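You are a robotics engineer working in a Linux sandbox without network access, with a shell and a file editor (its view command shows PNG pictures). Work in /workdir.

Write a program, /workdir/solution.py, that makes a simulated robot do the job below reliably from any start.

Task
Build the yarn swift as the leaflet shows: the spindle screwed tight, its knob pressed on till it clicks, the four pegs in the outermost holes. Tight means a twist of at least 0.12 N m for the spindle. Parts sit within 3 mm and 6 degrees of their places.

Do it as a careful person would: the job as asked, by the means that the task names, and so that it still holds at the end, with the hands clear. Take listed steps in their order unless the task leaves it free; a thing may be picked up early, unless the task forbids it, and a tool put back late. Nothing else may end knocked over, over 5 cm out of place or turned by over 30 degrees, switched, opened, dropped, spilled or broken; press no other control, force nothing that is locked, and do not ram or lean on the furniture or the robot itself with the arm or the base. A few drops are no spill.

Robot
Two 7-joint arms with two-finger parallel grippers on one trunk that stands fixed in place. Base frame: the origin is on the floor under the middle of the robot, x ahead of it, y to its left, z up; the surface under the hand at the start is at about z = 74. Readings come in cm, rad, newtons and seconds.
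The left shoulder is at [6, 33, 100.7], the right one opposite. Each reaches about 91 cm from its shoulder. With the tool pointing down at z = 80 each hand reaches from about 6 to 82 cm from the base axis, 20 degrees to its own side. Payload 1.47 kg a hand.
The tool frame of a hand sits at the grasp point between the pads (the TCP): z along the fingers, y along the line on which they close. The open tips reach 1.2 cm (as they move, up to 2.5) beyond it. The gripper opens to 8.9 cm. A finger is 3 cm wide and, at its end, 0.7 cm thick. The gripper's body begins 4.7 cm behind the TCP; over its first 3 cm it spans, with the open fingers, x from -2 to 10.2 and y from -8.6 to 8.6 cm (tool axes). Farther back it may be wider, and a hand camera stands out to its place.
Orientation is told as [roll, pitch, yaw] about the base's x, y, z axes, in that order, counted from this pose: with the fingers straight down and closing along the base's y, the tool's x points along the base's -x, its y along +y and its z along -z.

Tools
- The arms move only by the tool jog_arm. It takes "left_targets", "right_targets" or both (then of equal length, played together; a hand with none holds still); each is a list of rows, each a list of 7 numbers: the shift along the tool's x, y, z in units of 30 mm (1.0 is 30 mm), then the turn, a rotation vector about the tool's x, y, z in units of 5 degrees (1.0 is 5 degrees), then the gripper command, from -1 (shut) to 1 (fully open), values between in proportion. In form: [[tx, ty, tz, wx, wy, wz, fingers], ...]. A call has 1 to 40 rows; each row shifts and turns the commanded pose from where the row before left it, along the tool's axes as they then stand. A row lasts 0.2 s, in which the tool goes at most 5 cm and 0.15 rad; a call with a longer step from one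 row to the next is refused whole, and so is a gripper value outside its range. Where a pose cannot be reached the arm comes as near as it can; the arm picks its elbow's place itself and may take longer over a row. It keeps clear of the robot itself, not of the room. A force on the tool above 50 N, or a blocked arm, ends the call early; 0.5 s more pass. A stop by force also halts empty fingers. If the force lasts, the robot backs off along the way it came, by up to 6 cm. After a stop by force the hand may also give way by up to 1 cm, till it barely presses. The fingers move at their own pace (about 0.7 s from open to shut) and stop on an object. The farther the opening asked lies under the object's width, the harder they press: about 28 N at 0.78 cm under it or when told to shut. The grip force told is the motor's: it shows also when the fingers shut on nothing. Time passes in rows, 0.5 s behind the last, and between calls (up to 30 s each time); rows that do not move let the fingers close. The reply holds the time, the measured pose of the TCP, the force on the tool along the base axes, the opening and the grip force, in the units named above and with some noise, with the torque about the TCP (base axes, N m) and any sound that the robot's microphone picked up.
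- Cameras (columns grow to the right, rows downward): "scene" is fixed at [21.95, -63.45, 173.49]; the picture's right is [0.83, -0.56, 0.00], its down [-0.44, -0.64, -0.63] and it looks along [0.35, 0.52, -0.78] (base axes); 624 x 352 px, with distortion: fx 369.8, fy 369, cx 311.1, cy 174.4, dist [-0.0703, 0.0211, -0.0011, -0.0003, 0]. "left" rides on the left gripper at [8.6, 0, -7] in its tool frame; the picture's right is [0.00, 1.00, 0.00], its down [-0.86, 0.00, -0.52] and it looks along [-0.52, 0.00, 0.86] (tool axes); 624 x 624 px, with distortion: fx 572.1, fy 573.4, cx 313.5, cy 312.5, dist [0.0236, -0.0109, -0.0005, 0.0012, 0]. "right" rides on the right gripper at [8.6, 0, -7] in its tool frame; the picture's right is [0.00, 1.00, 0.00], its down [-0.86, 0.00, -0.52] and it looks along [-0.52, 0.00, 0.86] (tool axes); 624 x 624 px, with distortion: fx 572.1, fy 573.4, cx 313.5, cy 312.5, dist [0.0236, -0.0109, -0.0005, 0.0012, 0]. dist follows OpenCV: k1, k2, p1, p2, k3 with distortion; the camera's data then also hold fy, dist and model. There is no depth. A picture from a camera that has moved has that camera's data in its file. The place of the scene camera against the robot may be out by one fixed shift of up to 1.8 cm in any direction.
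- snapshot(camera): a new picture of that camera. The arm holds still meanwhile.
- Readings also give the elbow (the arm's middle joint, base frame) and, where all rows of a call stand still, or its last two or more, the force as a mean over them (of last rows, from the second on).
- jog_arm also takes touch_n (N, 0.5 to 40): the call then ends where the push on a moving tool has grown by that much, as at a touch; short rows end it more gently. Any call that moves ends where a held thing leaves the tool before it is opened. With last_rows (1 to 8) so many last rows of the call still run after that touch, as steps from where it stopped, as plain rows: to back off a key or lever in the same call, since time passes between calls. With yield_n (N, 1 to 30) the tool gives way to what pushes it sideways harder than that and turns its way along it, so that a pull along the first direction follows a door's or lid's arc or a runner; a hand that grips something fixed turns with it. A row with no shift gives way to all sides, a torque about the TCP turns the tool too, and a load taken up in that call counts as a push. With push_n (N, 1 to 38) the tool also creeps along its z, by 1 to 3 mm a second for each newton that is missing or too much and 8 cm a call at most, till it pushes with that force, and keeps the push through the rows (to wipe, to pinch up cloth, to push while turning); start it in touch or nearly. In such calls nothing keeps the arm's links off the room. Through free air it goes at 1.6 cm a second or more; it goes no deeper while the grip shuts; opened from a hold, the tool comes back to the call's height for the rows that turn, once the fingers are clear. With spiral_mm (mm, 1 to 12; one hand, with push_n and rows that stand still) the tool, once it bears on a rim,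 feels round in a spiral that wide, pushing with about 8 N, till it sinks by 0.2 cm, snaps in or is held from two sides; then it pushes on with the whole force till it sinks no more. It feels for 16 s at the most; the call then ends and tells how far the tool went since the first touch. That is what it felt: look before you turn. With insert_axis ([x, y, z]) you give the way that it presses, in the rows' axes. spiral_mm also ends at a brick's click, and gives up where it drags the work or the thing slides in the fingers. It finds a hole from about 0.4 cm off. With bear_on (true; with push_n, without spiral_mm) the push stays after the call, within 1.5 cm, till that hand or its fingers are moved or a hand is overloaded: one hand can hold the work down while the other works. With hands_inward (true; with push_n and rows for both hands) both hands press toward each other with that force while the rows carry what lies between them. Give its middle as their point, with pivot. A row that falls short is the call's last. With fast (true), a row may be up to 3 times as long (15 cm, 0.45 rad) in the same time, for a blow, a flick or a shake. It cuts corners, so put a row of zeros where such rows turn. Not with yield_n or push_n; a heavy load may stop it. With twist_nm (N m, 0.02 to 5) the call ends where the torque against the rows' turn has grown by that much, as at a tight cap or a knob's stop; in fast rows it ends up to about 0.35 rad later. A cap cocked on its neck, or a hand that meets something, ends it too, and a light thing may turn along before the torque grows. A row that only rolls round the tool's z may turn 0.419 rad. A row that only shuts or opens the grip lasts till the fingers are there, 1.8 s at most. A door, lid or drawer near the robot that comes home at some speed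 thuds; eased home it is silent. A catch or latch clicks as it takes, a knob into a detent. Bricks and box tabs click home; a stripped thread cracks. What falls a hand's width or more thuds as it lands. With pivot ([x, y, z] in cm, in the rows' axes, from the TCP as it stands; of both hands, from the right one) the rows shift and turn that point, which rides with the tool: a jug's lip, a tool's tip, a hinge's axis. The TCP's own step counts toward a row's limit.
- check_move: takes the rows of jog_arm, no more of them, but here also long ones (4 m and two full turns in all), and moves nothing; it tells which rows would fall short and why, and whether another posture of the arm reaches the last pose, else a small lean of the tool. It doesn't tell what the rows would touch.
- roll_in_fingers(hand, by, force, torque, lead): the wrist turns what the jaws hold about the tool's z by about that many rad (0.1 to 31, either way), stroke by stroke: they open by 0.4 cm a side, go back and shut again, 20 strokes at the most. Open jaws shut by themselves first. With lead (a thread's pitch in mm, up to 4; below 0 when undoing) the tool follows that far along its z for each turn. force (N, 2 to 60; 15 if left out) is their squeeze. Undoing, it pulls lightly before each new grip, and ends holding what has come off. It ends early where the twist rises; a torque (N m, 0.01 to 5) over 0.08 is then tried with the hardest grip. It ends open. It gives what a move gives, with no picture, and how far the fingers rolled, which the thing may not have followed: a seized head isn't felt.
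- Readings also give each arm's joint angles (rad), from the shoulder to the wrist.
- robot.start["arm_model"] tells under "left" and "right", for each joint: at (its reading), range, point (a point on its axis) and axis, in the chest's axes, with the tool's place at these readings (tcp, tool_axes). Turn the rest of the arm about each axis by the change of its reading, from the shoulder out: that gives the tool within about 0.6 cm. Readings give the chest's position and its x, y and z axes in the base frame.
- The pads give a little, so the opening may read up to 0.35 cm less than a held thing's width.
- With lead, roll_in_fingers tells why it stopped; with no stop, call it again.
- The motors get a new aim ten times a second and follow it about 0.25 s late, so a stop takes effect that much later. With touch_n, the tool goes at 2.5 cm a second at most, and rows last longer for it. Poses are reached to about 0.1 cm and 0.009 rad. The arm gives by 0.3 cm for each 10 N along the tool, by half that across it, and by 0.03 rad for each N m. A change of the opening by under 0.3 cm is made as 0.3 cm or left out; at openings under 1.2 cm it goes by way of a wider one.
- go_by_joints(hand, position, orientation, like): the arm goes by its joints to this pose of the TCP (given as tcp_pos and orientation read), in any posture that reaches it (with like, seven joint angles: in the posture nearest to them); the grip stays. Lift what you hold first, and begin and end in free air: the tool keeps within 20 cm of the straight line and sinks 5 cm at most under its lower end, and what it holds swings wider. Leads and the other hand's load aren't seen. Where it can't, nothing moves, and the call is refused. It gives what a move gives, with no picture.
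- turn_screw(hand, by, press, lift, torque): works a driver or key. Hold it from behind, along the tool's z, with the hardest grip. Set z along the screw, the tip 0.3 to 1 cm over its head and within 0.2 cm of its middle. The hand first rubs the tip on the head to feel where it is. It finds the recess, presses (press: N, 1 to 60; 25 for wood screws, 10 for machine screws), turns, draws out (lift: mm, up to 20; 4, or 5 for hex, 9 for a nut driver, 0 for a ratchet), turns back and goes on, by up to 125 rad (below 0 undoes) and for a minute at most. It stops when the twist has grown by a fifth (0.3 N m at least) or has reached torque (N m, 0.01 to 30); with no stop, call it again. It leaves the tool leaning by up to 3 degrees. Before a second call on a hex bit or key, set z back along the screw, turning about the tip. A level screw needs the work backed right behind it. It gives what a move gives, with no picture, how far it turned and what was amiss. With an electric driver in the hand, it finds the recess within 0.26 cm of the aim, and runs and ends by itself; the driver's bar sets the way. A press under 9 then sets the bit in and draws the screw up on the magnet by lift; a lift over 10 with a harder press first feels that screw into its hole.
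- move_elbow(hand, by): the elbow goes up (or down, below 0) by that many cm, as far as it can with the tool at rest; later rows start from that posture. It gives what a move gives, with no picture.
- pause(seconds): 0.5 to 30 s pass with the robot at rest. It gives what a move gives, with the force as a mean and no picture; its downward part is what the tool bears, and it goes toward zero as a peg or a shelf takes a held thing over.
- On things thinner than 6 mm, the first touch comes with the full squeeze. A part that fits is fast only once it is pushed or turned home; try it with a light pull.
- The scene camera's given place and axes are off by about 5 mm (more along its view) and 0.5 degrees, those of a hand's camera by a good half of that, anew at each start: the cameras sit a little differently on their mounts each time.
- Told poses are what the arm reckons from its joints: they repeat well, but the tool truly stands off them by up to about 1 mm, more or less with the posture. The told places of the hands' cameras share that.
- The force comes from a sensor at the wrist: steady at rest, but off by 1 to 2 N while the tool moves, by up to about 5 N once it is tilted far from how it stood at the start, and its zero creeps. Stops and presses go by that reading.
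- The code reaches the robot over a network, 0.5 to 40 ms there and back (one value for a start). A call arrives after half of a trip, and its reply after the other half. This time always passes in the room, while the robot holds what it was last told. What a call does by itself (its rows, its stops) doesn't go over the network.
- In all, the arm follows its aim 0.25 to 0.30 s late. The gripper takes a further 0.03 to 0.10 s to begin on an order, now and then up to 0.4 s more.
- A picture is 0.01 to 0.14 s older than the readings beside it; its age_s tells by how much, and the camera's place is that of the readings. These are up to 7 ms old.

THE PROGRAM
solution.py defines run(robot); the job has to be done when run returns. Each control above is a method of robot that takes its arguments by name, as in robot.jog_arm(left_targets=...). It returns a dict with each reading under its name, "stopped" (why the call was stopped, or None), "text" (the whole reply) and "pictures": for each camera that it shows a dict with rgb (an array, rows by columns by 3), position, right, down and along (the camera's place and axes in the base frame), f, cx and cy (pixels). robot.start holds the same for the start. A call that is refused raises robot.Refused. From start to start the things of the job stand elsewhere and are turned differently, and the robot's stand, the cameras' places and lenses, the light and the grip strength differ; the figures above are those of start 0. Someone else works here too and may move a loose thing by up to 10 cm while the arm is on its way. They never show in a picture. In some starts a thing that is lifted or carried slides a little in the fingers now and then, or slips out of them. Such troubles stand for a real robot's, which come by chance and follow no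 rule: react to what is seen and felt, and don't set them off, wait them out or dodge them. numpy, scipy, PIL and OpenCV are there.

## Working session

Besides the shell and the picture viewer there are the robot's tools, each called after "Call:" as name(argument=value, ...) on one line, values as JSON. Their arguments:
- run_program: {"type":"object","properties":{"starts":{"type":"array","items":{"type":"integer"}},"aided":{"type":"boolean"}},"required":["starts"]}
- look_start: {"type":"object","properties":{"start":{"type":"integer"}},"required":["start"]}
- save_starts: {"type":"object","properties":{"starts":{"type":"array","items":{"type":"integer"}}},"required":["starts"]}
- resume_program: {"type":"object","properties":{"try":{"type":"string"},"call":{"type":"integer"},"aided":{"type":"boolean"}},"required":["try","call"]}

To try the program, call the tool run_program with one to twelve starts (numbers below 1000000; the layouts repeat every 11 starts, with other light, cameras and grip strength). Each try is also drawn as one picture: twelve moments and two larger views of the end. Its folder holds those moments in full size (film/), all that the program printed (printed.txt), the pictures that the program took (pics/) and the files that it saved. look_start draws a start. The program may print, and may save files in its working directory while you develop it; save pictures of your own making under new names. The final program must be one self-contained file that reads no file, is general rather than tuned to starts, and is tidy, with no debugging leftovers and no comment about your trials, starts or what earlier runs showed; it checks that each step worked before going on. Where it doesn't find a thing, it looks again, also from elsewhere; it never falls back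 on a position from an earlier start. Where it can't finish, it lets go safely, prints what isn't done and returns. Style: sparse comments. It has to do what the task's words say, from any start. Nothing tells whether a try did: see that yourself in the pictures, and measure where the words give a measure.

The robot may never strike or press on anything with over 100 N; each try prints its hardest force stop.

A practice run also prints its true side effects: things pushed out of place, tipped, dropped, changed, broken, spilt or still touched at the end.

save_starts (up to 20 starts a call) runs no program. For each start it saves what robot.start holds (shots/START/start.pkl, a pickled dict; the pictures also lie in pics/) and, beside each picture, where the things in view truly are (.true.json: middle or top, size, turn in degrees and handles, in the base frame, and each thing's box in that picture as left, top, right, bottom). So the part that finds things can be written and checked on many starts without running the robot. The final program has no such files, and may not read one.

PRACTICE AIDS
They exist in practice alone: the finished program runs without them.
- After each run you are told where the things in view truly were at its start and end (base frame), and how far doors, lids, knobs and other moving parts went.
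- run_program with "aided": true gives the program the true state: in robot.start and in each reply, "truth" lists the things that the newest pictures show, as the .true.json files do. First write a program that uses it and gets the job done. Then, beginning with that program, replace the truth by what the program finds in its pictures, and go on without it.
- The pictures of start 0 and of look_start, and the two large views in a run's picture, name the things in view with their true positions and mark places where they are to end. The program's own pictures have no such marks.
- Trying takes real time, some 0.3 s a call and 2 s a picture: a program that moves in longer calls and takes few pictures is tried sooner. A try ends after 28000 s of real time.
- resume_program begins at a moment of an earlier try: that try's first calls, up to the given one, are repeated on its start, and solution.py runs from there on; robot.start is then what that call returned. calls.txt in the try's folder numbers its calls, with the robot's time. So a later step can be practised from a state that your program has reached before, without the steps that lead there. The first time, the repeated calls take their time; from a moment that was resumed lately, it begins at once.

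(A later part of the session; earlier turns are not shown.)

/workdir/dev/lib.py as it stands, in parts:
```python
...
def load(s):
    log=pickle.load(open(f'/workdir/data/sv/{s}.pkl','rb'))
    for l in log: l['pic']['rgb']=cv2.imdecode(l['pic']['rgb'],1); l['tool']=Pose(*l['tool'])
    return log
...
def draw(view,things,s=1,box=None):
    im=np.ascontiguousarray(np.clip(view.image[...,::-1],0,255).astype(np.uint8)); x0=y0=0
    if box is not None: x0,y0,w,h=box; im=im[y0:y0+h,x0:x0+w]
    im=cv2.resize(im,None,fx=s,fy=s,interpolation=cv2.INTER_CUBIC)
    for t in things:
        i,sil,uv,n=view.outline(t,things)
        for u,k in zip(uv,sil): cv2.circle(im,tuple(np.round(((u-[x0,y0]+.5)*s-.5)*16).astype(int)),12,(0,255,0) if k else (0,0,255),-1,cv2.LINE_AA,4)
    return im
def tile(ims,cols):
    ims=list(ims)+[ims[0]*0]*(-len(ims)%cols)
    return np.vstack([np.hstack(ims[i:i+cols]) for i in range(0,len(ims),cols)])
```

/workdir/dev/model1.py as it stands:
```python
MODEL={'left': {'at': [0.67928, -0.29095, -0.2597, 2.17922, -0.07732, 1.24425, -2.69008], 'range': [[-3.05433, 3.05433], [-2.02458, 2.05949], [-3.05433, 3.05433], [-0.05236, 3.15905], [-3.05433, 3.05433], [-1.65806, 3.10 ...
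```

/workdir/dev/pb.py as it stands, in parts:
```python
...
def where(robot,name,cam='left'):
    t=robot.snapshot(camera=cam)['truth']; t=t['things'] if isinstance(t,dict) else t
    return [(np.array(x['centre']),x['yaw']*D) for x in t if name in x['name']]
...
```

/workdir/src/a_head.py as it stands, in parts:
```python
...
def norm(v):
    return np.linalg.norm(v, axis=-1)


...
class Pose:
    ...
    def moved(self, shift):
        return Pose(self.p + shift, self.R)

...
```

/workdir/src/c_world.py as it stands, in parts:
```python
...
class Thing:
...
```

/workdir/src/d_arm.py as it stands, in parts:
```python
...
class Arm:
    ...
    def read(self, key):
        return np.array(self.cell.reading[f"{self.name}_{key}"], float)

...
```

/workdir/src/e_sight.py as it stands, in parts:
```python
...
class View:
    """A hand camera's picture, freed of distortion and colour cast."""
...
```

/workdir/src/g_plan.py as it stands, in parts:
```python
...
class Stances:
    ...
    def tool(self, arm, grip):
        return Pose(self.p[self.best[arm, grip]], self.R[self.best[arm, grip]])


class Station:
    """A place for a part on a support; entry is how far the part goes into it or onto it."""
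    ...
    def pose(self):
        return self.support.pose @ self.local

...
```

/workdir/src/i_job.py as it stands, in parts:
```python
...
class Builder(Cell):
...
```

```bash
cd /workdir; cut -c1-190 runs/019_start18/log.txt | head -120
```

```text
#39 109s   FOUND foot [64.9  12.14 76.09] tilt 0 q0.61
#39 109s   FOUND blue arm [52.48 34.58 75.8 ] tilt 0 q0.73
#39 109s   FOUND white arm [ 52.27 -10.32  75.81] tilt 0 q0.74
#39 109s   FOUND cross foot [66.69 53.23 76.04] tilt 5 q0.83
#39 109s   FOUND peg [73.44 -2.1  79.69] tilt 0 q0.86
#39 109s   FOUND peg [ 71.18 -16.21  79.69] tilt 0 q0.80
#39 109s   FOUND peg [ 60.65 -18.96  79.69] tilt 0 q0.82
#39 109s   FOUND peg [ 81.17 -18.05  79.7 ] tilt 0 q0.79
#39 109s   FOUND washer [61.39 -3.98 75.76] tilt 13 q0.75
#39 109s   FOUND hub disc [ 81.6  -25.27  75.31] tilt 0 q0.77
#39 109s   FOUND knob [ 63.53 -27.47  76.05] tilt 0 q0.73
#39 109s   FOUND crank grip [72.12 37.35 76.7 ] tilt 0 q0.77
#39 109s   FOUND spindle [69.82 29.63 76.2 ] tilt 104 q0.69
#39 109s   FOUND crank pin [67.37 36.04 78.  ] tilt 0 q0.73
#39 109s BRING cross foot [66.69 53.23 76.04] 1
#39 109s   plan cross foot 0.4 left w3.6 c0.0 lean5d yaw-138 -> foot goal
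#44 141s   inspect left 2 offset [0.03 0.11 0.01] cross foot q0.83 at [66.71 53.31 76.  ] |err [0.11 0.11 0.  ] tilt 4.1/4 dyaw -0.5 
#44 141s   plan cross foot -1.1 left w3.6 c0.0 lean4d yaw-137 -> foot goal
#46 145s      jog_arm left 12 {'touch_n': 3.5}  p [63.91 50.63 77.64] F [ 0.   0.1 -0.1] T [-0.01, 0.01, 0.0] w 4.44 
#47 146s      jog_arm left 1 {'touch_n': 3.5}  p [64.03 50.75 77.82] F [ 0.2  0.4 -0.6] T [-0.05, 0.04, 0.0] w 4.44 
#49 157s      jog_arm left 5 {'touch_n': 8}  p [64.09 50.8  80.3 ] F [ 0.4  0.4 -1.7] T [-0.08, 0.1, 0.0] w 3.6 
#49 157s   taken w 3.6 grip 25.7
#51 169s    truth cross foot [64.9, 20.0, 87.2] tilt 0
#51 169s   hold cross foot mid [ 0.02 -0.02 -0.01] origin [ 0.02 -0.02 -0.01] rot [ 0.   0.  -0.4] q0.64  |err [0.02 0.08 0.05] tilt 0.2/0 dyaw 0.2
#53 174s    truth cross foot [64.9, 12.0, 79.4] tilt 1
#53 174s   hold cross foot mid [ 0.  0. -0.] origin [ 0. -0. -0.] rot [ 0. -0. -0.] q0.69  |err [0.03 0.05 0.09] tilt 0.4/1 dyaw 0.2
#53 174s   inspect left 2 offset [-0.11  0.14 -0.02] foot |err [-0.06  0.24 -0.01] tilt 0.0/0 dyaw 0.0 
#53 174s   aim shift [-0.01  0.    0.  ]
#53 174s   insert lean0u yaw180 told seat [61.28 12.11 77.64]
#57 194s      jog_arm left 13 {'touch_n': 3} stopped in row 13 (left hand): the force on the tool changed p [61.27 12.11 77.67] F [-0.5  0.9  0.8] T [-0.07, 0.13, -0.01] w 3.6 
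#57 194s   inserted off [-0.01  0.    0.03]
#61 200s    truth cross foot [65.0, 12.1, 76.1] tilt 0
#61 200s   inspect left 1 offset [-0.1   0.14  0.01] cross foot q0.89 at [64.96 12.23 76.17] |err [-0.04  0.13  0.07] tilt 0.2/0 dyaw -0.1 
#61 200s BRING spindle [69.82 29.63 76.2 ] 1
#61 201s   plan spindle 4.2 left w1.4 c1.5 lean54u yaw-98 -> foot goal
#65 211s   inspect left 2 offset [-0.15 -0.01  0.03] spindle q0.46 at [69.28 29.62 76.21] |err [0.08 0.12 0.01] tilt 103.7/103 
#65 211s   plan spindle 2.8 left w1.4 c1.5 lean54u yaw-93 -> foot goal
#67 216s      jog_arm left 12 {'touch_n': 3.5}  p [69.28 26.86 77.84] F [0.4 1.2 0.1] T [-0.1, 0.04, 0.04] w 2.24 
#69 220s      jog_arm left 5 {'touch_n': 8}  p [69.27 26.85 80.31] F [0.7 1.  0. ] T [-0.1, 0.07, 0.08] w 1.36 
#69 220s   taken w 1.36 grip 25.7
#71 233s    truth spindle [59.2, 20.4, 89.5] tilt 1
#71 234s   hold spindle mid [0.04 0.01 0.03] origin [0.04 0.03 0.03] rot [-0.2 -0.   0.1] q0.26  |err [-0.02 -0.02 -0.06] tilt 0.1/1
#73 239s    truth spindle [65.1, 12.0, 82.2] tilt 2
#73 239s   hold spindle mid [0.   0.01 0.01] origin [0.01 0.01 0.  ] rot [-0.1  0.1  0. ] q0.22  |err [ 0.01 -0.03 -0.1 ] tilt 0.6/2
#73 240s   LOSE white arm [ 52.27 -10.32  75.81]
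#73 244s   inspect left 2 offset [-0.34 -0.04 -0.04] foot |err [-0.29 -0.05 -0.01] tilt 0.0/0 dyaw -0.0 LOST ['white arm']
#73 244s   aim shift [ 0.01 -0.02 -0.  ]
#73 244s   insert lean50d yaw-105 told seat [65.62 14.29 82.28]
#75 260s      jog_arm left 8 {'touch_n': 3} stopped in row 8 (left hand): the force on the tool changed  p [65.63 14.22 82.15] F [ 0.   0.3 -1.2] T [-0.26, 0.08, -0.03] w 1.36 
#75 260s   inserted off [ 0.01 -0.07 -0.13]
#79 266s    truth spindle [65.0, 12.2, 79.9] tilt 0
#79 268s   FOUND white arm [ 45.61 -38.06  74.76] tilt 6 q0.61
#79 268s   inspect left 1 offset [-0.34  0.    0.01] spindle q0.69 at [64.73 12.06 79.81] |err [-0.27 -0.14 -0.09] tilt 0.2/0 
#79 268s TIGHTEN
#83 277s   inspect left 2 offset [-0.38 -0.11 -0.08] spindle q0.73 at [64.73 12.09 79.84] |err [-0.27 -0.11 -0.06] tilt 0.5/0 
#84 281s      jog_arm left 12 {'touch_n': 4.0}  p [65.09 12.14 80.31] F [ 1.   0.8 -0.1] T [-0.09, 0.16, 0.0] w 4.56 
#87 326s      jog_arm left 35 {'push_n': 7, 'twist_nm': 0.09}  p [65.14 12.18 80.22] F [-3.2  1.7  6.2] T [-0.01, 0.18, 0.03] w 2.96 
#95 385s      jog_arm left 35 {'push_n': 7, 'twist_nm': 0.09}  p [65.11 12.13 80.23] F [-4.5  1.4  6.9] T [-0.02, 0.16, 0.02] w 2.92 
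#103 447s      jog_arm left 35 {'push_n': 7, 'twist_nm': 0.09}  p [65.15 12.18 80.18] F [-3.8  2.1  8.3] T [0.04, 0.18, 0.02] w 2.92 
#111 507s      jog_arm left 35 {'push_n': 7, 'twist_nm': 0.09}  p [65.12 12.1  80.16] F [-4.   1.5  6.4] T [-0.02, 0.18, 0.03] w 2.92 
#116 574s      jog_arm left 35 {'push_n': 7, 'twist_nm': 0.09}  p [65.15 12.12 80.2 ] F [-2.7  1.4  6. ] T [0.06, -0.01, 0.03] w 2.88 
#124 632s      jog_arm left 35 {'push_n': 7, 'twist_nm': 0.09}  p [65.19 12.13 80.19] F [-5.9  1.7  8.1] T [0.03, 0.16, 0.03] w 2.88 
#130 691s      jog_arm left 35 {'push_n': 7, 'twist_nm': 0.09}  p [65.2  12.13 80.25] F [-3.7  2.4  6.4] T [0.01, 0.09, 0.03] w 2.92 
#138 740s      jog_arm left 35 {'push_n': 7, 'twist_nm': 0.09} stopped in row 20 (left hand): the torque grew by the amount p [65.34 12.11 80.3 ] F [0.7 0.8 0.1] T [-0.06, 0.02, 0.01] w 2.92
#142 779s      jog_arm left 40 {'push_n': 7, 'twist_nm': 0.19} stopped in row 17 (left hand): the torque grew by the amount p [65.16 12.1  80.24] F [ 0.5  0.8 -0.3] T [-0.14, -0.16, 0.0] w 2
#147 792s   LOSE spindle [64.73 12.09 79.84]
#147 793s   inspect left 1 offset [-0.09 -0.07 -0.07] spindle q0.13 at [64.73 12.09 79.84] |err [-0.37 -0.01  0.64] tilt 0.5/0 LOST ['spindle']
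#151 800s   FOUND spindle [64.81 12.06 79.21] tilt 1 q0.74
#151 800s   inspect left 2 offset [-0.41 -0.07 -0.06] spindle q0.74 at [64.81 12.06 79.21] |err [-0.29 -0.04  0.01] tilt 0.9/0 
#152 803s      jog_arm left 12 {'touch_n': 4.0}  p [65.14 12.16 80.39] F [0.4 0.2 0. ] T [0.0, 0.07, 0.02] w 4.6 
#158 818s      jog_arm left 35 {'push_n': 7, 'twist_nm': 0.09} stopped in row 3 (left hand): the torque grew by the amount  p [65.37 12.05 80.31] F [0.  1.1 0.3] T [-0.09, -0.14, -0.02] w 3.
#163 837s      jog_arm left 40 {'push_n': 7, 'twist_nm': 0.19} stopped in row 3 (left hand): the torque grew by the amount  p [65.23 12.14 80.27] F [-0.9  0.9  1.6] T [-0.03, 0.2, -0.03] w 2
#168 852s   inspect left 1 offset [-0.09  0.03 -0.07] spindle q0.66 at [65.19 12.05 79.18] |err [-0.01  0.05 -0.02] tilt 1.0/0 
#168 852s BRING washer [61.33 -4.18 75.76] 1
#168 853s   plan washer 0.1 left w4.1 c0.0 lean13u yaw118 -> spindle goal
#172 865s   inspect left 2 offset [-0.08  0.04 -0.16] washer q0.71 at [61.62 -4.05 75.75] |err [0.02 0.05 0.05] tilt 13.2/13 
#172 866s   plan washer -1.4 left w4.1 c0.0 lean13u yaw114 -> spindle goal
#174 870s      jog_arm left 12 {'touch_n': 3.5}  p [61.65 -3.57 77.92] F [ 0.1  0.8 -0.8] T [-0.11, 0.03, 0.01] w 5.0 
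#175 870s      jog_arm left 1 {'touch_n': 3.5}  p [61.65 -3.61 78.06] F [ 0.4  0.5 -0.5] T [-0.06, 0.08, -0.01] w 5.0 
#177 877s      jog_arm left 5 {'touch_n': 8}  p [61.62 -3.59 80.55] F [ 0.2  0.8 -1. ] T [-0.12, 0.04, 0.0] w 4.04 
#177 877s   taken w 4.04 grip 26.3
#179 883s    truth glide washer [63.1, 4.3, 86.4] tilt 1
#179 884s   hold washer mid [0.   0.   0.02] origin [0.01 0.   0.02] rot [-0.   0.2 -0. ] q0.23  |err [ 0.11 -0.02  0.14] tilt 0.3/1
#181 888s    truth glide washer [65.1, 12.1, 84.4] tilt 1
#181 889s   hold washer mid [-0.03  0.   -0.  ] origin [-0.02  0.   -0.  ] rot [-0.   0.8 -0. ] q0.25  |err [0.03 0.06 0.13] tilt 1.2/1
#181 889s   inspect left 2 offset [-0.05  0.01 -0.  ] foot |err [-0.06  0.12 -0.01] tilt 0.0/0 dyaw -0.2 
#181 889s   aim shift [-0.01  0.03  0.  ]
#181 889s   insert lean1d yaw165 told seat [65.27 12.06 81.19]
#186 913s      jog_arm left 21 {'touch_n': 3} stopped in row 21 (left hand): the force on the tool changed p [65.21 12.   81.21] F [0.3 0.7 0.5] T [-0.08, 0.05, 0.02] w 4.04 
#186 913s   inserted off [-0.06 -0.06  0.02]
#190 920s    truth glide washer [65.1, 12.0, 78.9] tilt 0
#190 920s   inspect left 1 offset [0.02 0.04 0.05] washer q0.68 at [65.17 12.09 79.  ] |err [0.07 0.09 0.1 ] tilt 0.1/0 
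#190 920s BRING blue arm [52.48 34.58 75.8 ] 1
#190 921s BRING peg [73.44 -2.1  79.69] 21
#190 925s   plan peg 0.4 right w2.0 c0.0 lean15u yaw-150 -> long rack goal
#195 943s   inspect right 2 offset [-0.01  0.08 -0.04] peg q0.90 at [73.43 -2.1  79.7 ] |err [-0.17  0.1  -0.  ] tilt 0.4/0 
#195 943s   plan peg -1.1 right w2.0 c0.0 lean15u yaw-150 -> long rack goal
#197 948s      jog_arm right 12 {'touch_n': 3.5}  p [73.17 -2.37 84.78] F [-0.5 -0.6  0. ] T [0.07, -0.07, 0.01] w 2.88 
#199 955s      jog_arm right 5 {'touch_n': 8}  p [73.16 -2.3  87.28] F [-0.4 -0.4 -0.5] T [0.06, -0.07, 0.01] w 1.8 
#199 955s   taken w 1.8 grip 25.5
#201 960s    truth skein peg [71.8, -11.3, 90.3] tilt 0
#201 960s   hold peg mid [0.01 0.01 0.01] origin [-0.02  0.01  0.01] rot [-0.  -0.3 -0. ] q0.45  |err [-0.22  0.02  0.07] tilt 0.3/0
#203 966s    truth skein peg [75.4, -18.6, 82.7] tilt 0
#203 966s   hold peg mid [-0. -0. -0.] origin [-0.01 -0.   -0.  ] rot [ 0.  -0.1  0. ] q0.45  |err [-0.2  -0.    0.05] tilt 0.3/0
#203 966s   inspect right 2 offset [-0.06  0.01  0.05] foot |err [-0.17  0.2  -0.01] tilt 0.0/0 dyaw -0.7 
#203 966s   aim shift [-0.    0.    0.01]
#203 966s   insert lean15u yaw-165 told seat [ 74.93 -18.64  85.22]
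#208 981s      jog_arm right 9 {'touch_n': 3} stopped in row 9 (right hand): the force on the tool changed p [ 74.96 -18.67  85.21] F [ 0.  -0.3  0.6] T [0.03, -0.04, 0.02] w 1.8 
#208 981s   inserted off [ 0.03 -0.03 -0.01]
#212 990s    truth skein peg [75.5, -18.6, 80.1] tilt 0
#212 991s   inspect right 1 offset [-0.09 -0.01  0.03] peg q0.89 at [ 75.26 -18.53  80.2 ] |err [-0.24  0.07  0.1 ] tilt 0.7/0 
#212 991s   plan blue arm 0.2 left w3.0 c0.0 lean0d yaw-90 -> spindle goal
#217 1002s   inspect left 2 offset [-0.11  0.07 -0.01] blue arm q0.68 at [52.48 34.55 75.78] |err [-0.02  0.05 -0.02] tilt 0.1/0 dyaw 0.1 
#217 1002s   plan blue arm -1.3 left w3.0 c0.0 lean0u yaw-90 -> spindle goal
#219 1006s      jog_arm left 12 {'touch_n': 3.5}  p [52.57 38.03 77.61] F [ 0.4  0.7 -0.1] T [-0.07, 0.07, 0.02] w 3.92 
#221 1015s      jog_arm left 5 {'touch_n': 8}  p [52.59 37.99 80.15] F [ 0.6  0.4 -1.4] T [0.01, 0.1, 0.02] w 3.0 
#221 1015s   taken w 3.0 grip 25.9
#223 1032s    truth blue swift arm [58.3, 7.8, 86.9] tilt 0
#223 1032s   hold blue arm mid [ 0.02 -0.01 -0.01] origin [ 0.02 -0.01 -0.01] rot [ 0.  -0.1  0.2] q0.67  |err [ 0.02  0.01 -0.02] tilt 0.3/0 dyaw 0.3
#225 1036s    truth blue swift arm [65.2, 12.1, 84.9] tilt 1
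```

View /workdir/runs/019_start18/film.png

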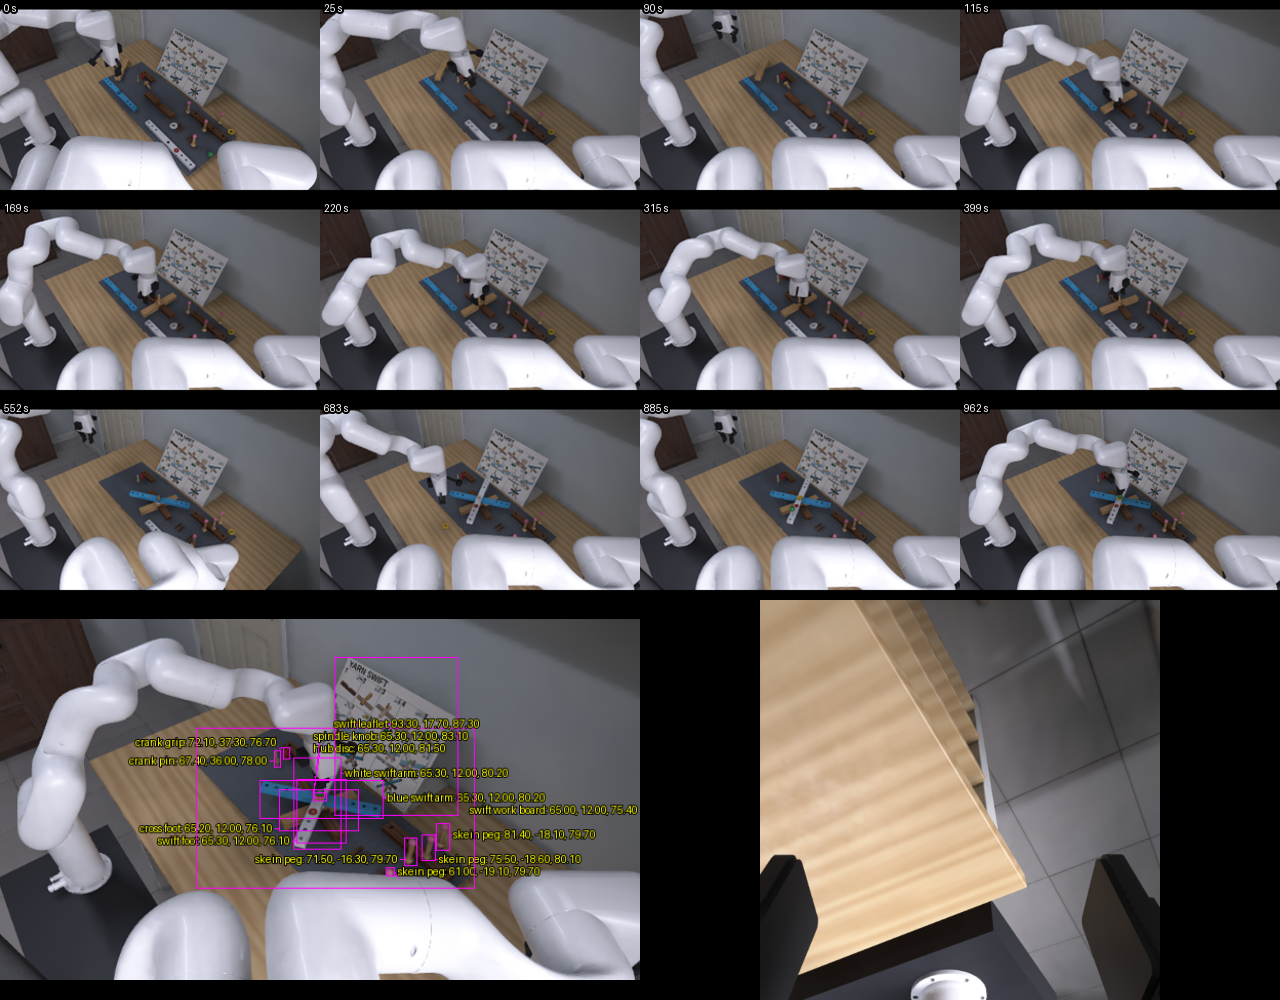

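```bash
cd /workdir; cut -c1-200 runs/019_start18/log.txt | tail -n +121 | grep -v "truth\|touch_n': 8\|touch_n': 3.5" | sed 's/jog_arm//; s/the force on the tool changed/FCH/; s/stopped in row/row/'
```

```text
#225 1036s   hold blue arm mid [ 0.01  0.01 -0.01] origin [ 0.01  0.01 -0.01] rot [-0.   0.1 -0.1] q0.69  |err [0.02 0.03 0.02] tilt 0.1/1 dyaw 0.4
#225 1036s   inspect left 2 offset [-0.16  0.12 -0.  ] foot |err [-0.07  0.29 -0.01] tilt 0.0/0 dyaw -0.1 
#225 1036s   aim shift [-0.01 -0.05 -0.02]
#225 1036s   insert lean0u yaw124 told seat [67.16  9.31 82.12]
#229 1050s       left 17 {'touch_n': 3} row 8 (left hand): FCH  p [67.26  9.41 84.72] F [ 0.6  0.7 -0.6] T [-0.05, 0.04, 0.0] w 3.0 
#232 1059s       left 13 {'touch_n': 3} row 4 (left hand): FCH  p [67.33  9.32 84.7 ] F [0.2 0.4 0.2] T [-0.06, 0.06, 0.02] w 3.0 
#236 1081s       left 13 {'touch_n': 3} row 13 (left hand): FCH p [67.05  9.26 82.02] F [0.6 0.3 0.2] T [-0.03, 0.04, 0.01] w 3.0 
#236 1081s   inserted off [-0.11 -0.05 -0.1 ]
#240 1088s   inspect left 1 offset [-0.12  0.03  0.03] blue arm q0.85 at [64.98 12.22 80.24] |err [-0.02  0.12  0.04] tilt 0.8/0 dyaw -0.1 
#240 1088s BRING white arm [ 45.61 -38.06  74.76] 1
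#240 1089s   plan white arm 3.4 right w3.0 c0.4 lean6u yaw-173 -> board via
#245 1101s   LOSE white arm [ 45.61 -38.06  74.76]
#245 1101s   inspect right 2 offset [-0.01 -0.03  0.  ] white arm q0.00 at [ 45.61 -38.06  74.76] |err [ -6.89 -27.56  -1.04] tilt 6.1/0 dyaw -82.9 LOST ['white arm']
#251 1113s   FOUND white arm [ 52.25 -10.33  75.81] tilt 0 q0.76
#251 1113s   plan white arm 0.8 left w3.0 c0.0 lean0u yaw90 -> blue arm goal
#256 1128s   inspect left 2 offset [-0.4   0.09 -0.03] white arm q0.80 at [ 52.24 -10.35  75.84] |err [-0.26  0.15  0.04] tilt 0.0/0 dyaw 0.1 
#256 1128s   plan white arm -0.7 left w3.0 c0.0 lean0d yaw90 -> blue arm goal
#261 1141s   taken w 3.0 grip 26.1
#263 1151s   hold white arm mid [ 0.05  0.01 -0.02] origin [ 0.05  0.01 -0.02] rot [-0.   0.1 -0.2] q0.56  |err [0.09 0.04 0.05] tilt 0.2/0 dyaw 0.1
#265 1155s   hold white arm mid [ 0.   -0.    0.01] origin [ 0.   -0.    0.01] rot [ 0.   0.1 -0. ] q0.56  |err [0.06 0.04 0.06] tilt 0.1/0 dyaw 0.1
#265 1156s   inspect left 2 offset [-0.21  0.04  0.05] foot |err [-0.03  0.16 -0.01] tilt 0.0/0 dyaw -0.3 
#265 1156s   aim shift [-0.01  0.06 -0.01]
#265 1156s   insert lean0d yaw34 told seat [62.41 10.21 82.06]
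#270 1171s       left 18 {'touch_n': 3} row 12 (left hand): FCH p [62.4  10.17 83.78] F [-0.6  0.9 -0.2] T [-0.12, 0.13, 0.04] w 3.0 
#276 1191s       left 10 {'touch_n': 3} row 4 (left hand): FCH  p [62.56 10.22 83.87] F [ 0.2  0.7 -0.1] T [-0.06, 0.06, 0.02] w 3.0 
#282 1209s       left 10 {'touch_n': 3} row 10 (left hand): FCH p [62.31 10.17 82.07] F [0.5 0.7 0. ] T [-0.08, 0.09, 0.02] w 3.0 
#282 1209s   inserted off [-0.1  -0.04  0.01]
#286 1215s   inspect left 1 offset [-0.19  0.13  0.01] white arm q0.75 at [65.06 12.29 80.32] |err [-0.04  0.19  0.12] tilt 0.2/0 dyaw 0.4 
#286 1215s BRING hub disc [ 81.6  -25.27  75.31] 1
#286 1216s   plan hub disc 1.9 right w3.4 c0.8 lean30u yaw-150 -> spindle goal
#291 1230s   inspect right 2 offset [-0.18 -0.03 -0.03] hub disc q0.80 at [ 81.62 -25.28  75.31] |err [-0.28  0.02  0.01] tilt 1.4/0 
#291 1230s   plan hub disc 0.3 right w3.4 c0.8 lean29u yaw-150 -> spindle goal
#299 1243s   taken w 3.28 grip 26.3
#299 1243s TROUBLE in leave : there is no room to set the hub disc down
#301 1259s   hold hub disc mid [0.1  0.01 0.32] origin [0.07 0.01 0.3 ] rot [-0. -5. -0.] q0.62  |err [-0.26 -0.06 -0.14] tilt 30.5/26
#303 1265s   hold hub disc mid [-0.01  0.    0.02] origin [-0.01  0.    0.02] rot [-0.   0.1 -0. ] q0.60  |err [-0.24 -0.13 -0.21] tilt 29.7/25
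#303 1265s   inspect right 2 offset [-0.    0.31 -0.05] foot |err [-0.06  0.26 -0.01] tilt 0.0/0 dyaw -0.4 
#303 1265s   insert lean10u yaw-135 told seat [42.6  12.12 77.93]
#308 1275s       right 3 {'touch_n': 3}  p [42.57 12.05 77.61] F [-0.2 -0.3 -0.4] T [0.04, -0.05, 0.01] w 3.28 
#308 1275s   inserted off [-0.03 -0.07 -0.32]
#312 1281s   inspect right 1 offset [-0.05  0.03  0.08] hub disc q0.73 at [42.47 12.17 74.4 ] |err [-0.23 -0.03 -0.  ] tilt 0.0/0 
#312 1281s   plan hub disc 0.1 left w3.4 c0.0 lean0u yaw150 -> spindle goal
#317 1298s   inspect left 2 offset [-0.22 -0.04  0.04] hub disc q0.62 at [42.49 12.18 74.41] |err [-0.21 -0.02  0.01] tilt 0.0/0 
#317 1298s   plan hub disc -1.4 left w3.4 c0.0 lean0d yaw150 -> spindle goal
#323 1310s   taken w 3.24 grip 25.6
#325 1320s   hold hub disc mid [-0.01 -0.   -0.01] origin [-0.02 -0.   -0.01] rot [ 0.1 -1.1  0. ] q0.31  |err [ 0.06  0.07 -0.04] tilt 0.9/1
#327 1326s   hold hub disc mid [ 0. -0. -0.] origin [-0. -0. -0.] rot [ 0.1 -0.3  0. ] q0.33  |err [ 0.05  0.03 -0.01] tilt 1.8/1
#327 1327s   inspect left 2 offset [-0.11  0.17  0.03] foot |err [-0.08  0.27 -0.01] tilt 0.0/0 dyaw -0.2 
#327 1327s   aim shift [-0.04  0.07  0.02]
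#327 1327s   insert lean1u yaw165 told seat [65.15 12.13 83.76]
#329 1337s       left 10 {'touch_n': 3} row 8 (left hand): FCH  p [65.17 12.17 84.41] F [ 0.   0.9 -0.3] T [-0.1, 0.03, 0.02] w 3.24 
#335 1351s       left 6 {'touch_n': 3} row 3 (left hand): FCH  p [65.29 12.17 84.5 ] F [-0.3  0.5 -0.3] T [-0.03, 0.02, 0.02] w 3.24 
#341 1367s       left 6 {'touch_n': 3} row 5 (left hand): FCH  p [65.01 12.12 84.27] F [ 0.2  0.7 -0.4] T [-0.07, 0.04, 0.01] w 3.24 
#344 1374s       left 5 {'touch_n': 3} row 3 (left hand): FCH  p [65.21 12.27 84.51] F [-0.3  0.7  0. ] T [-0.08, 0.05, 0.01] w 3.24 
#347 1383s       left 6 {'touch_n': 3} row 4 (left hand): FCH  p [65.1  11.98 84.45] F [0.2 0.5 0. ] T [-0.03, 0.05, 0.02] w 3.24 
#353 1400s       left 6 {'touch_n': 3} row 5 (left hand): FCH  p [65.06 12.18 84.03] F [ 1.  -0.6 -0.9] T [-0.02, 0.05, 0.01] w 3.24 
#359 1423s       left 4 {'touch_n': 3} row 4 (left hand): FCH  p [65.29 11.93 83.69] F [0.3 0.5 0.3] T [-0.05, 0.02, 0.02] w 3.24 
#359 1423s   inserted off [ 0.14 -0.2  -0.07]
#363 1429s   inspect left 1 offset [-0.29  0.33  0.07] hub disc q0.69 at [64.98 12.33 81.54] |err [-0.32  0.43  0.04] tilt 0.6/0 
#363 1429s BRING knob [ 63.49 -27.52  76.06] 1
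#363 1429s   plan knob 1.1 right w2.7 c0.5 lean15u yaw165 -> spindle goal
#368 1443s   inspect right 2 offset [-0.17  0.04 -0.02] knob q0.81 at [ 63.5  -27.5   76.05] |err [-0.3   0.1  -0.05] tilt 0.0/0 
#368 1443s   plan knob -0.4 right w2.7 c0.5 lean15u yaw165 -> spindle goal
#373 1455s   taken w 2.72 grip 25.9
#375 1469s   hold knob mid [0.11 0.01 0.27] origin [-0.58  0.01 -0.24] rot [ -0.  -43.9  -0.1] q0.56  |err [-0.16 -0.01 -0.23] tilt 43.7/0
#377 1474s   hold knob mid [ 0.01 -0.01 -0.  ] origin [ 0.01 -0.01 -0.  ] rot [0.  0.1 0.1] q0.61  |err [-0.08  0.01 -0.23] tilt 43.8/0
#377 1474s   inspect right 2 offset [-0.15  0.41  0.08] foot |err [-0.37  0.43 -0.01] tilt 0.0/0 dyaw -0.4 
#377 1474s   aim shift [-0.01  0.06  0.  ]
#379 1483s   hold knob mid [ 0.02 -0.    0.02] origin [ 0.02 -0.    0.02] rot [0.  0.3 0. ] q0.63  |err [ 0.06  0.13 -0.2 ] tilt 0.2/43
#381 1487s   hold knob mid [ 0.   -0.   -0.01] origin [ 0.   -0.   -0.02] rot [ 0.  -0.1  0. ] q0.64  |err [ 0.09  0.1  -0.08] tilt 0.3/44
#381 1488s   inspect right 2 offset [-0.02  0.13  0.04] foot |err [-0.17  0.21 -0.01] tilt 0.0/0 dyaw -0.8 
#381 1488s   aim shift [-0.06  0.05  0.  ]
#381 1488s   insert lean59u yaw-135 told seat [64.27 11.08 85.21]
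#384 1505s       right 5 {'touch_n': 3} row 3 (right hand): FCH p [64.33 11.01 86.03] F [-0.5 -1.7 -1. ] T [0.3, -0.26, 0.09] w 2.68 
#389 1519s       right 6 {'touch_n': 3} row 4 (right hand): FCH p [64.42 11.13 86.02] F [-0.6 -1.9 -1.4] T [0.27, -0.2, 0.12] w 2.68 
#392 1529s       right 6 {'touch_n': 3} row 5 (right hand): FCH p [64.11 11.01 85.95] F [-1.2 -2.6 -1.5] T [0.28, -0.18, 0.14] w 2.68 
#398 1545s       right 6 {'touch_n': 3} row 4 (right hand): FCH p [64.33 11.22 86.01] F [-0.8 -2.4 -1.4] T [0.29, -0.17, 0.16] w 2.68 
#404 1560s       right 6 {'touch_n': 3} row 4 (right hand): FCH p [64.17 10.86 85.88] F [-1.  -1.9 -1.9] T [0.24, -0.19, 0.08] w 2.64 
#410 1574s       right 6 {'touch_n': 3} row 3 (right hand): FCH p [64.13 11.25 85.99] F [-0.7 -2.  -1.5] T [0.3, -0.2, 0.13] w 2.64 
#416 1590s       right 6 {'touch_n': 3} row 4 (right hand): FCH p [64.37 10.97 85.98] F [-0.6 -1.9 -1.7] T [0.29, -0.2, 0.14] w 2.64 
#422 1606s       right 6 {'touch_n': 3} row 4 (right hand): FCH p [64.61 11.2  85.98] F [-0.8 -1.9 -1.5] T [0.28, -0.23, 0.1] w 2.64 
#428 1621s       right 6 {'touch_n': 3} row 5 (right hand): FCH p [63.92 11.01 85.8 ] F [-0.9 -2.2 -1.7] T [0.28, -0.18, 0.13] w 2.64 
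#434 1635s       right 5 {'touch_n': 3} row 3 (right hand): FCH p [64.43 11.33 85.98] F [-0.8 -1.8 -2. ] T [0.31, -0.21, 0.12] w 2.64 
#440 1652s       right 7 {'touch_n': 3} row 5 (right hand): FCH p [64.19 10.76 85.78] F [-1.1 -2.1 -1.8] T [0.27, -0.2, 0.11] w 2.64 
#443 1660s       right 5 {'touch_n': 3} row 4 (right hand): FCH p [64.04 11.28 85.93] F [-1.  -1.9 -1.6] T [0.29, -0.21, 0.11] w 2.64 
#447 1670s       right 6 {'touch_n': 3} row 4 (right hand): FCH p [64.47 10.8  85.92] F [-1.1 -2.2 -1.8] T [0.29, -0.22, 0.11] w 2.64 
#449 1674s TROUBLE in insert : the knob does not go in
#451 1689s   hold knob mid [ 0.01 -0.   -0.01] origin [ 0.01 -0.   -0.  ] rot [-0.  0.  0.] q0.50  |err [-0.29  0.24 -0.2 ] tilt 79.9/45
#453 1693s   hold knob mid [ 0. -0. -0.] origin [ 0. -0. -0.] rot [-0.   0.1  0. ] q0.45  |err [-0.23  0.28 -0.1 ] tilt 80.0/45
#453 1694s   inspect right 2 offset [-0.1   0.23  0.06] foot |err [-0.23  0.45 -0.01] tilt 0.0/0 dyaw -0.6 
#453 1694s   aim shift [0.01 0.03 0.01]
#453 1694s   insert lean21d yaw124 told seat [58.22  5.49 84.03]
#458 1706s       right 3 {'touch_n': 3}  p [58.14  5.52 83.74] F [-0.7 -0.8 -0.2] T [0.14, -0.08, -0.03] w 2.64 
#458 1706s   inserted off [-0.08  0.03 -0.29]
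#462 1720s   inspect right 1 offset [-0.1   0.27 -0.02] knob q0.77 at [56.67  7.9  82.33] |err [-0.23  0.4   0.13] tilt 0.0/0 
#462 1720s   plan knob 0.0 left w2.7 c0.0 lean0u yaw150 -> spindle goal
#467 1736s   inspect left 2 offset [-0.25  0.38  0.03] knob q0.72 at [56.66  7.92 82.32] |err [-0.24  0.42  0.12] tilt 0.0/0 
#467 1736s   plan knob -1.5 left w2.7 c0.0 lean0u yaw150 -> spindle goal
#471 1748s   taken w 2.76 grip 26.3
#473 1752s   hold knob mid [-0.04 -0.   -0.01] origin [-0.04 -0.   -0.01] rot [-0.  0.  0.] q0.56  |err [-0.02  0.03  0.08] tilt 0.3/0
#475 1756s   hold knob mid [-0.01 -0.    0.01] origin [-0.01 -0.    0.01] rot [-0.   0.1  0. ] q0.53  |err [-0.01  0.11  0.02] tilt 0.1/0
#475 1757s   inspect left 2 offset [-0.22  0.38  0.1 ] foot |err [-0.25  0.5  -0.01] tilt 0.0/0 dyaw -0.3 
#475 1757s   aim shift [-0.03  0.03  0.01]
#475 1757s   insert lean0d yaw165 told seat [65.33 12.08 85.14]
#478 1767s       left 5 {'touch_n': 3} row 5 (left hand): FCH  p [65.34 12.03 84.95] F [0.2 0.7 0.6] T [-0.08, 0.09, 0.03] w 2.76 
#478 1767s   inserted off [ 0.01 -0.05 -0.19]
#482 1775s   LOSE knob [65.04 12.44 83.45]
#482 1777s   inspect left 1 offset [ 0.04 -0.01  0.11] knob q0.13 at [65.04 12.44 83.45] |err [-0.26  0.44  0.15] tilt 0.2/0 LOST ['knob']
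#489 1798s   FOUND knob [65.33 12.18 83.64] tilt 0 q0.59
#489 1798s PRESS
#492 1811s   inspect left 1 offset [-0.06  0.17  0.05] knob q0.80 at [65.22 12.25 83.3 ] |err [-0.08  0.25  0.  ] tilt 0.1/0 
#497 1821s       left 4 {'touch_n': 3} row 4 (left hand): FCH  p [65.3  12.03 86.95] F [0.3 0.5 0.4] T [-0.03, 0.08, 0.03] w 0.0 
#498 1846s       left 27 {'touch_n': 30}  p [65.44 11.92 86.74] F [-8.3  3.3 23.1] T [0.04, 0.26, 0.04] w 0.0 
#498 1846s TROUBLE in press : the left arm fell short of its way
#498 1846s END pics 87 cpu 111
```

```bash
cd /workdir; ls runs/019_start18 runs/019_start18/pics | head -20; sed -n '1,3p;70,76p;496,499p' runs/019_start18/calls.txt | cut -c1-200; cat runs/019_start18/pics/$(ls runs/019_start18/pics | grep json | sed -n 20p) | head -c 700
```

```text
runs/019_start18:
calls.txt
film
film.png
log.txt
pics
printed.txt
solution.py
states.pkl

runs/019_start18/pics:
000_left.json
000_left.png
000_right.json
000_right.png
000_scene.json
000_scene.png
005_left.json
005_left.png
007_left.json
1 3.8 s go_by_joints
2 7.3 s go_by_joints
3 10.5 s jog_arm
70 146.1 s jog_arm
71 146.1 s snapshot
72 149.1 s jog_arm
73 149.1 s snapshot
74 155.6 s jog_arm
75 158.1 s jog_arm
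76 159.2 s jog_arm
496 954.1 s jog_arm
497 955.7 s jog_arm
498 961.7 s jog_arm
{"position": [60.15, -27.9, 113.86], "right": [0.0048, -1.0, -0.0056], "down": [-0.9323, -0.0065, 0.3618], "along": [-0.3618, 0.0035, -0.9323], "f": 572.1, "cx": 313.5, "cy": 312.5, "fy": 573.4, "dist": [0.0236, -0.0109, -0.0005, 0.0012, 0], "model": "radial", "age_s": 0.032}
```

```bash
cd /workdir; cat > dev/restore.py <<'EOF'


def restore(c, st):
    c.things[:] = [Thing(k, Pose(p, R), False) for k, p, R in st['fixed']]
    c.lost[:] = [c.parts[i] for i in st['lost']]
    for t, (p, R, e, s) in zip(c.parts, st['parts']):
        t.pose, t.entry = Pose(p, R), e
        if t not in c.lost: c.things.append(t)
    for t, (p, R, e, s) in zip(c.parts, st['parts']):
        if s: t.station = Station(min([o for o in c.things + c.lost if o.kind == s[0]], key=lambda o: norm(o.pose.p - s[1])), Pose(s[2], s[3]), s[4])
    c.base[:], c.rotor[:] = [c.parts[i] for i in st['base']], [c.parts[i] for i in st['rotor']]
    for a, d in zip(c.arms, st['arms']):
        a.mount, a.tint, a.offset, a.opening, a.span = Pose(*d['mount']), np.array(d['tint']), np.array(d['offset']), d['opening'], d['span']
        a.held, a.hold = (None if d['held'] is None else c.parts[d['held']]), d['hold'] and Pose(*d['hold'])
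    c.moving = []
    return c
EOF
cat > dev/rp.py <<'EOF'
import json
exec(open('/workdir/dev/lib.py').read()); exec(open('/workdir/dev/model1.py').read()); exec(open('/workdir/dev/restore.py').read())
class FakeRobot:
    start={'chest position':[0,0,100.71],'chest axes':np.eye(3).tolist(),'arm_model':MODEL}
    for h in('left','right'): start.update({h+'_tcp_pos':[50,0,100],h+'_orientation':[0,0,0],h+'_width':8.9})
class Rp:
    def __init__(s,run):
        s.dir=glob.glob(f'/workdir/runs/{run:03d}_*')[0] if isinstance(run,int) else run; s.S=pickle.load(open(s.dir+'/states.pkl','rb'))
        s.pics={int(os.path.basename(f).split('_')[0]):f[:-5] for f in glob.glob(s.dir+'/pics/*.json') if 'scene' not in f and 'true' not in f}
    def state(s,n): return [x for x in s.S if x['n']<=n][-1]
    def cell(s,n): return restore(Builder(FakeRobot),s.state(n))
    def view(s,n,shift=False):
        f=s.pics[n]; d=json.load(open(f+'.json')); d['rgb']=cv2.imread(f+'.png')[...,::-1]
        st=[x for x in s.S if x['n']>=n][0]; a=st['arms'][f.endswith('right')]
        v=View(d,a['width'],Pose(*a['mount']),a['tint']); v.hand=int(f.endswith('right'))
        if shift: v.pose=v.pose.moved(a['offset'])
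        return v
def drawm(v,things,s=1,box=None):
    w=copy.copy(v); w.image=v.image*np.where(v.open[...,None]>0,1,np.float32([.75,.75,1]))+np.where(v.open[...,None]>0,0,np.float32([0,0,25]))
    return draw(w,things,s,box)
EOF
cat > dev/t12.py <<'EOF'
exec(open('/workdir/dev/rp.py').read())
R=Rp(19); ims=[]
for n,m in((73,73),(79,79),(181,181),(301,303),(375,377),(327,327)):
    c=R.cell(m); v=R.view(n,True); a=c.arms[v.hand]
    if a.held: a.held.pose=v.tool.moved(a.offset)@a.hold
    ims.append(drawm(v,c.things))
cv2.imwrite('v/a.png',tile(ims,3))
EOF
OMP_NUM_THREADS=1 python3 dev/t12.py
```

```text
Traceback (most recent call last):
  File "/workdir/dev/t12.py", line 4, in <module>
    c=R.cell(m); v=R.view(n,True); a=c.arms[v.hand]
                   ~~~~~~^^^^^^^^
  File "<string>", line 13, in view
KeyError: 73
```

View /workdir/v/a.png

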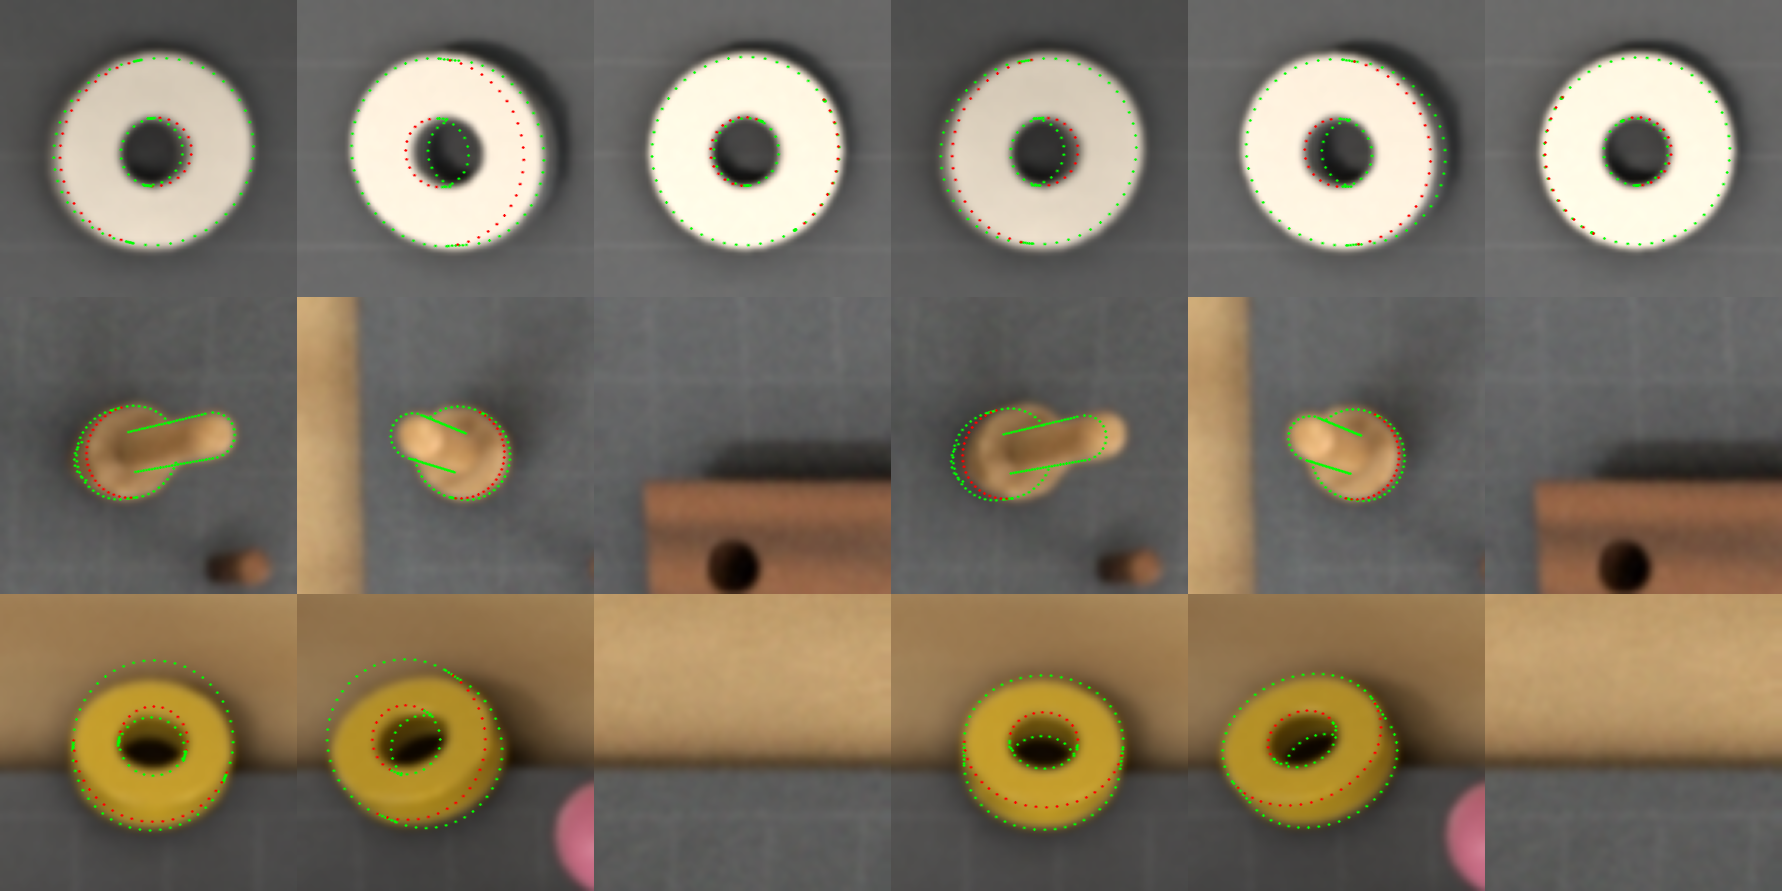

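```bash
cd /workdir; ls runs/019_start18/pics | grep png | tr '\n' ' '; echo; grep -n snapshot runs/019_start18/calls.txt | cut -d: -f1 | tr '\n' ' '
```

```text
000_left.png 000_right.png 000_scene.png 005_left.png 007_left.png 010_left.png 012_left.png 015_left.png 017_left.png 020_left.png 022_left.png 025_left.png 029_right.png 031_right.png 033_right.png 035_right.png 038_right.png 040_right.png 043_right.png 045_right.png 048_right.png 052_left.png 055_left.png 064_left.png 066_left.png 076_left.png 079_left.png 081_left.png 089_left.png 091_left.png 098_left.png 101_left.png 103_left.png 179_left.png 181_left.png 183_left.png 202_left.png 204_left.png 206_left.png 214_left.png 216_left.png 226_left.png 229_right.png 231_right.png 238_right.png 240_right.png 249_right.png 253_left.png 255_left.png 261_left.png 263_left.png 279_left.png 282_right.png 285_right.png 287_right.png 289_right.png 291_right.png 294_left.png 296_left.png 304_left.png 306_left.png 328_left.png 331_right.png 333_right.png 344_right.png 346_right.png 355_right.png 359_left.png 361_left.png 369_left.png 371_left.png 408_left.png 411_right.png 413_right.png 421_right.png 423_right.png 425_right.png 427_right.png 499_right.png 501_right.png 510_right.png 514_left.png 516_left.png 522_left.png 524_left.png 531_left.png 533_left.png 535_left.png 539_right.png 542_left.png 
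4 6 8 10 12 14 16 18 20 23 25 27 29 31 33 35 37 39 42 44 51 53 61 63 65 71 73 79 81 83 147 149 151 168 170 172 179 181 190 193 195 201 203 212 215 217 223 225 240 243 245 247 249 251 254 256 263 265 286 289 291 301 303 312 315 317 325 327 363 366 368 375 377 379 381 451 453 462 465 467 473 475 482 484 486 489 492 
```

```bash
cd /workdir; python3 - <<'EOF'
s=open('dev/rp.py').read()
a=s.index("        s.pics={"); b=s.index("    def state")
s=s[:a]+'''        F=sorted((int(os.path.basename(f).split('_')[0]),f[:-5]) for f in glob.glob(s.dir+'/pics/*.json') if 'scene' not in f and 'true' not in f)
        F=[f for k,f in F if k]; N=[int(l.split()[0]) for l in open(s.dir+'/calls.txt') if 'snapshot' in l]
        s.pics=dict(zip(N[::-1],F[::-1])); len(N)!=len(F) and print('pics',len(N),len(F))
'''+s[b:]
open('dev/rp.py','w').write(s)
EOF
OMP_NUM_THREADS=1 python3 dev/t12.py
```

```text
(no output)
```

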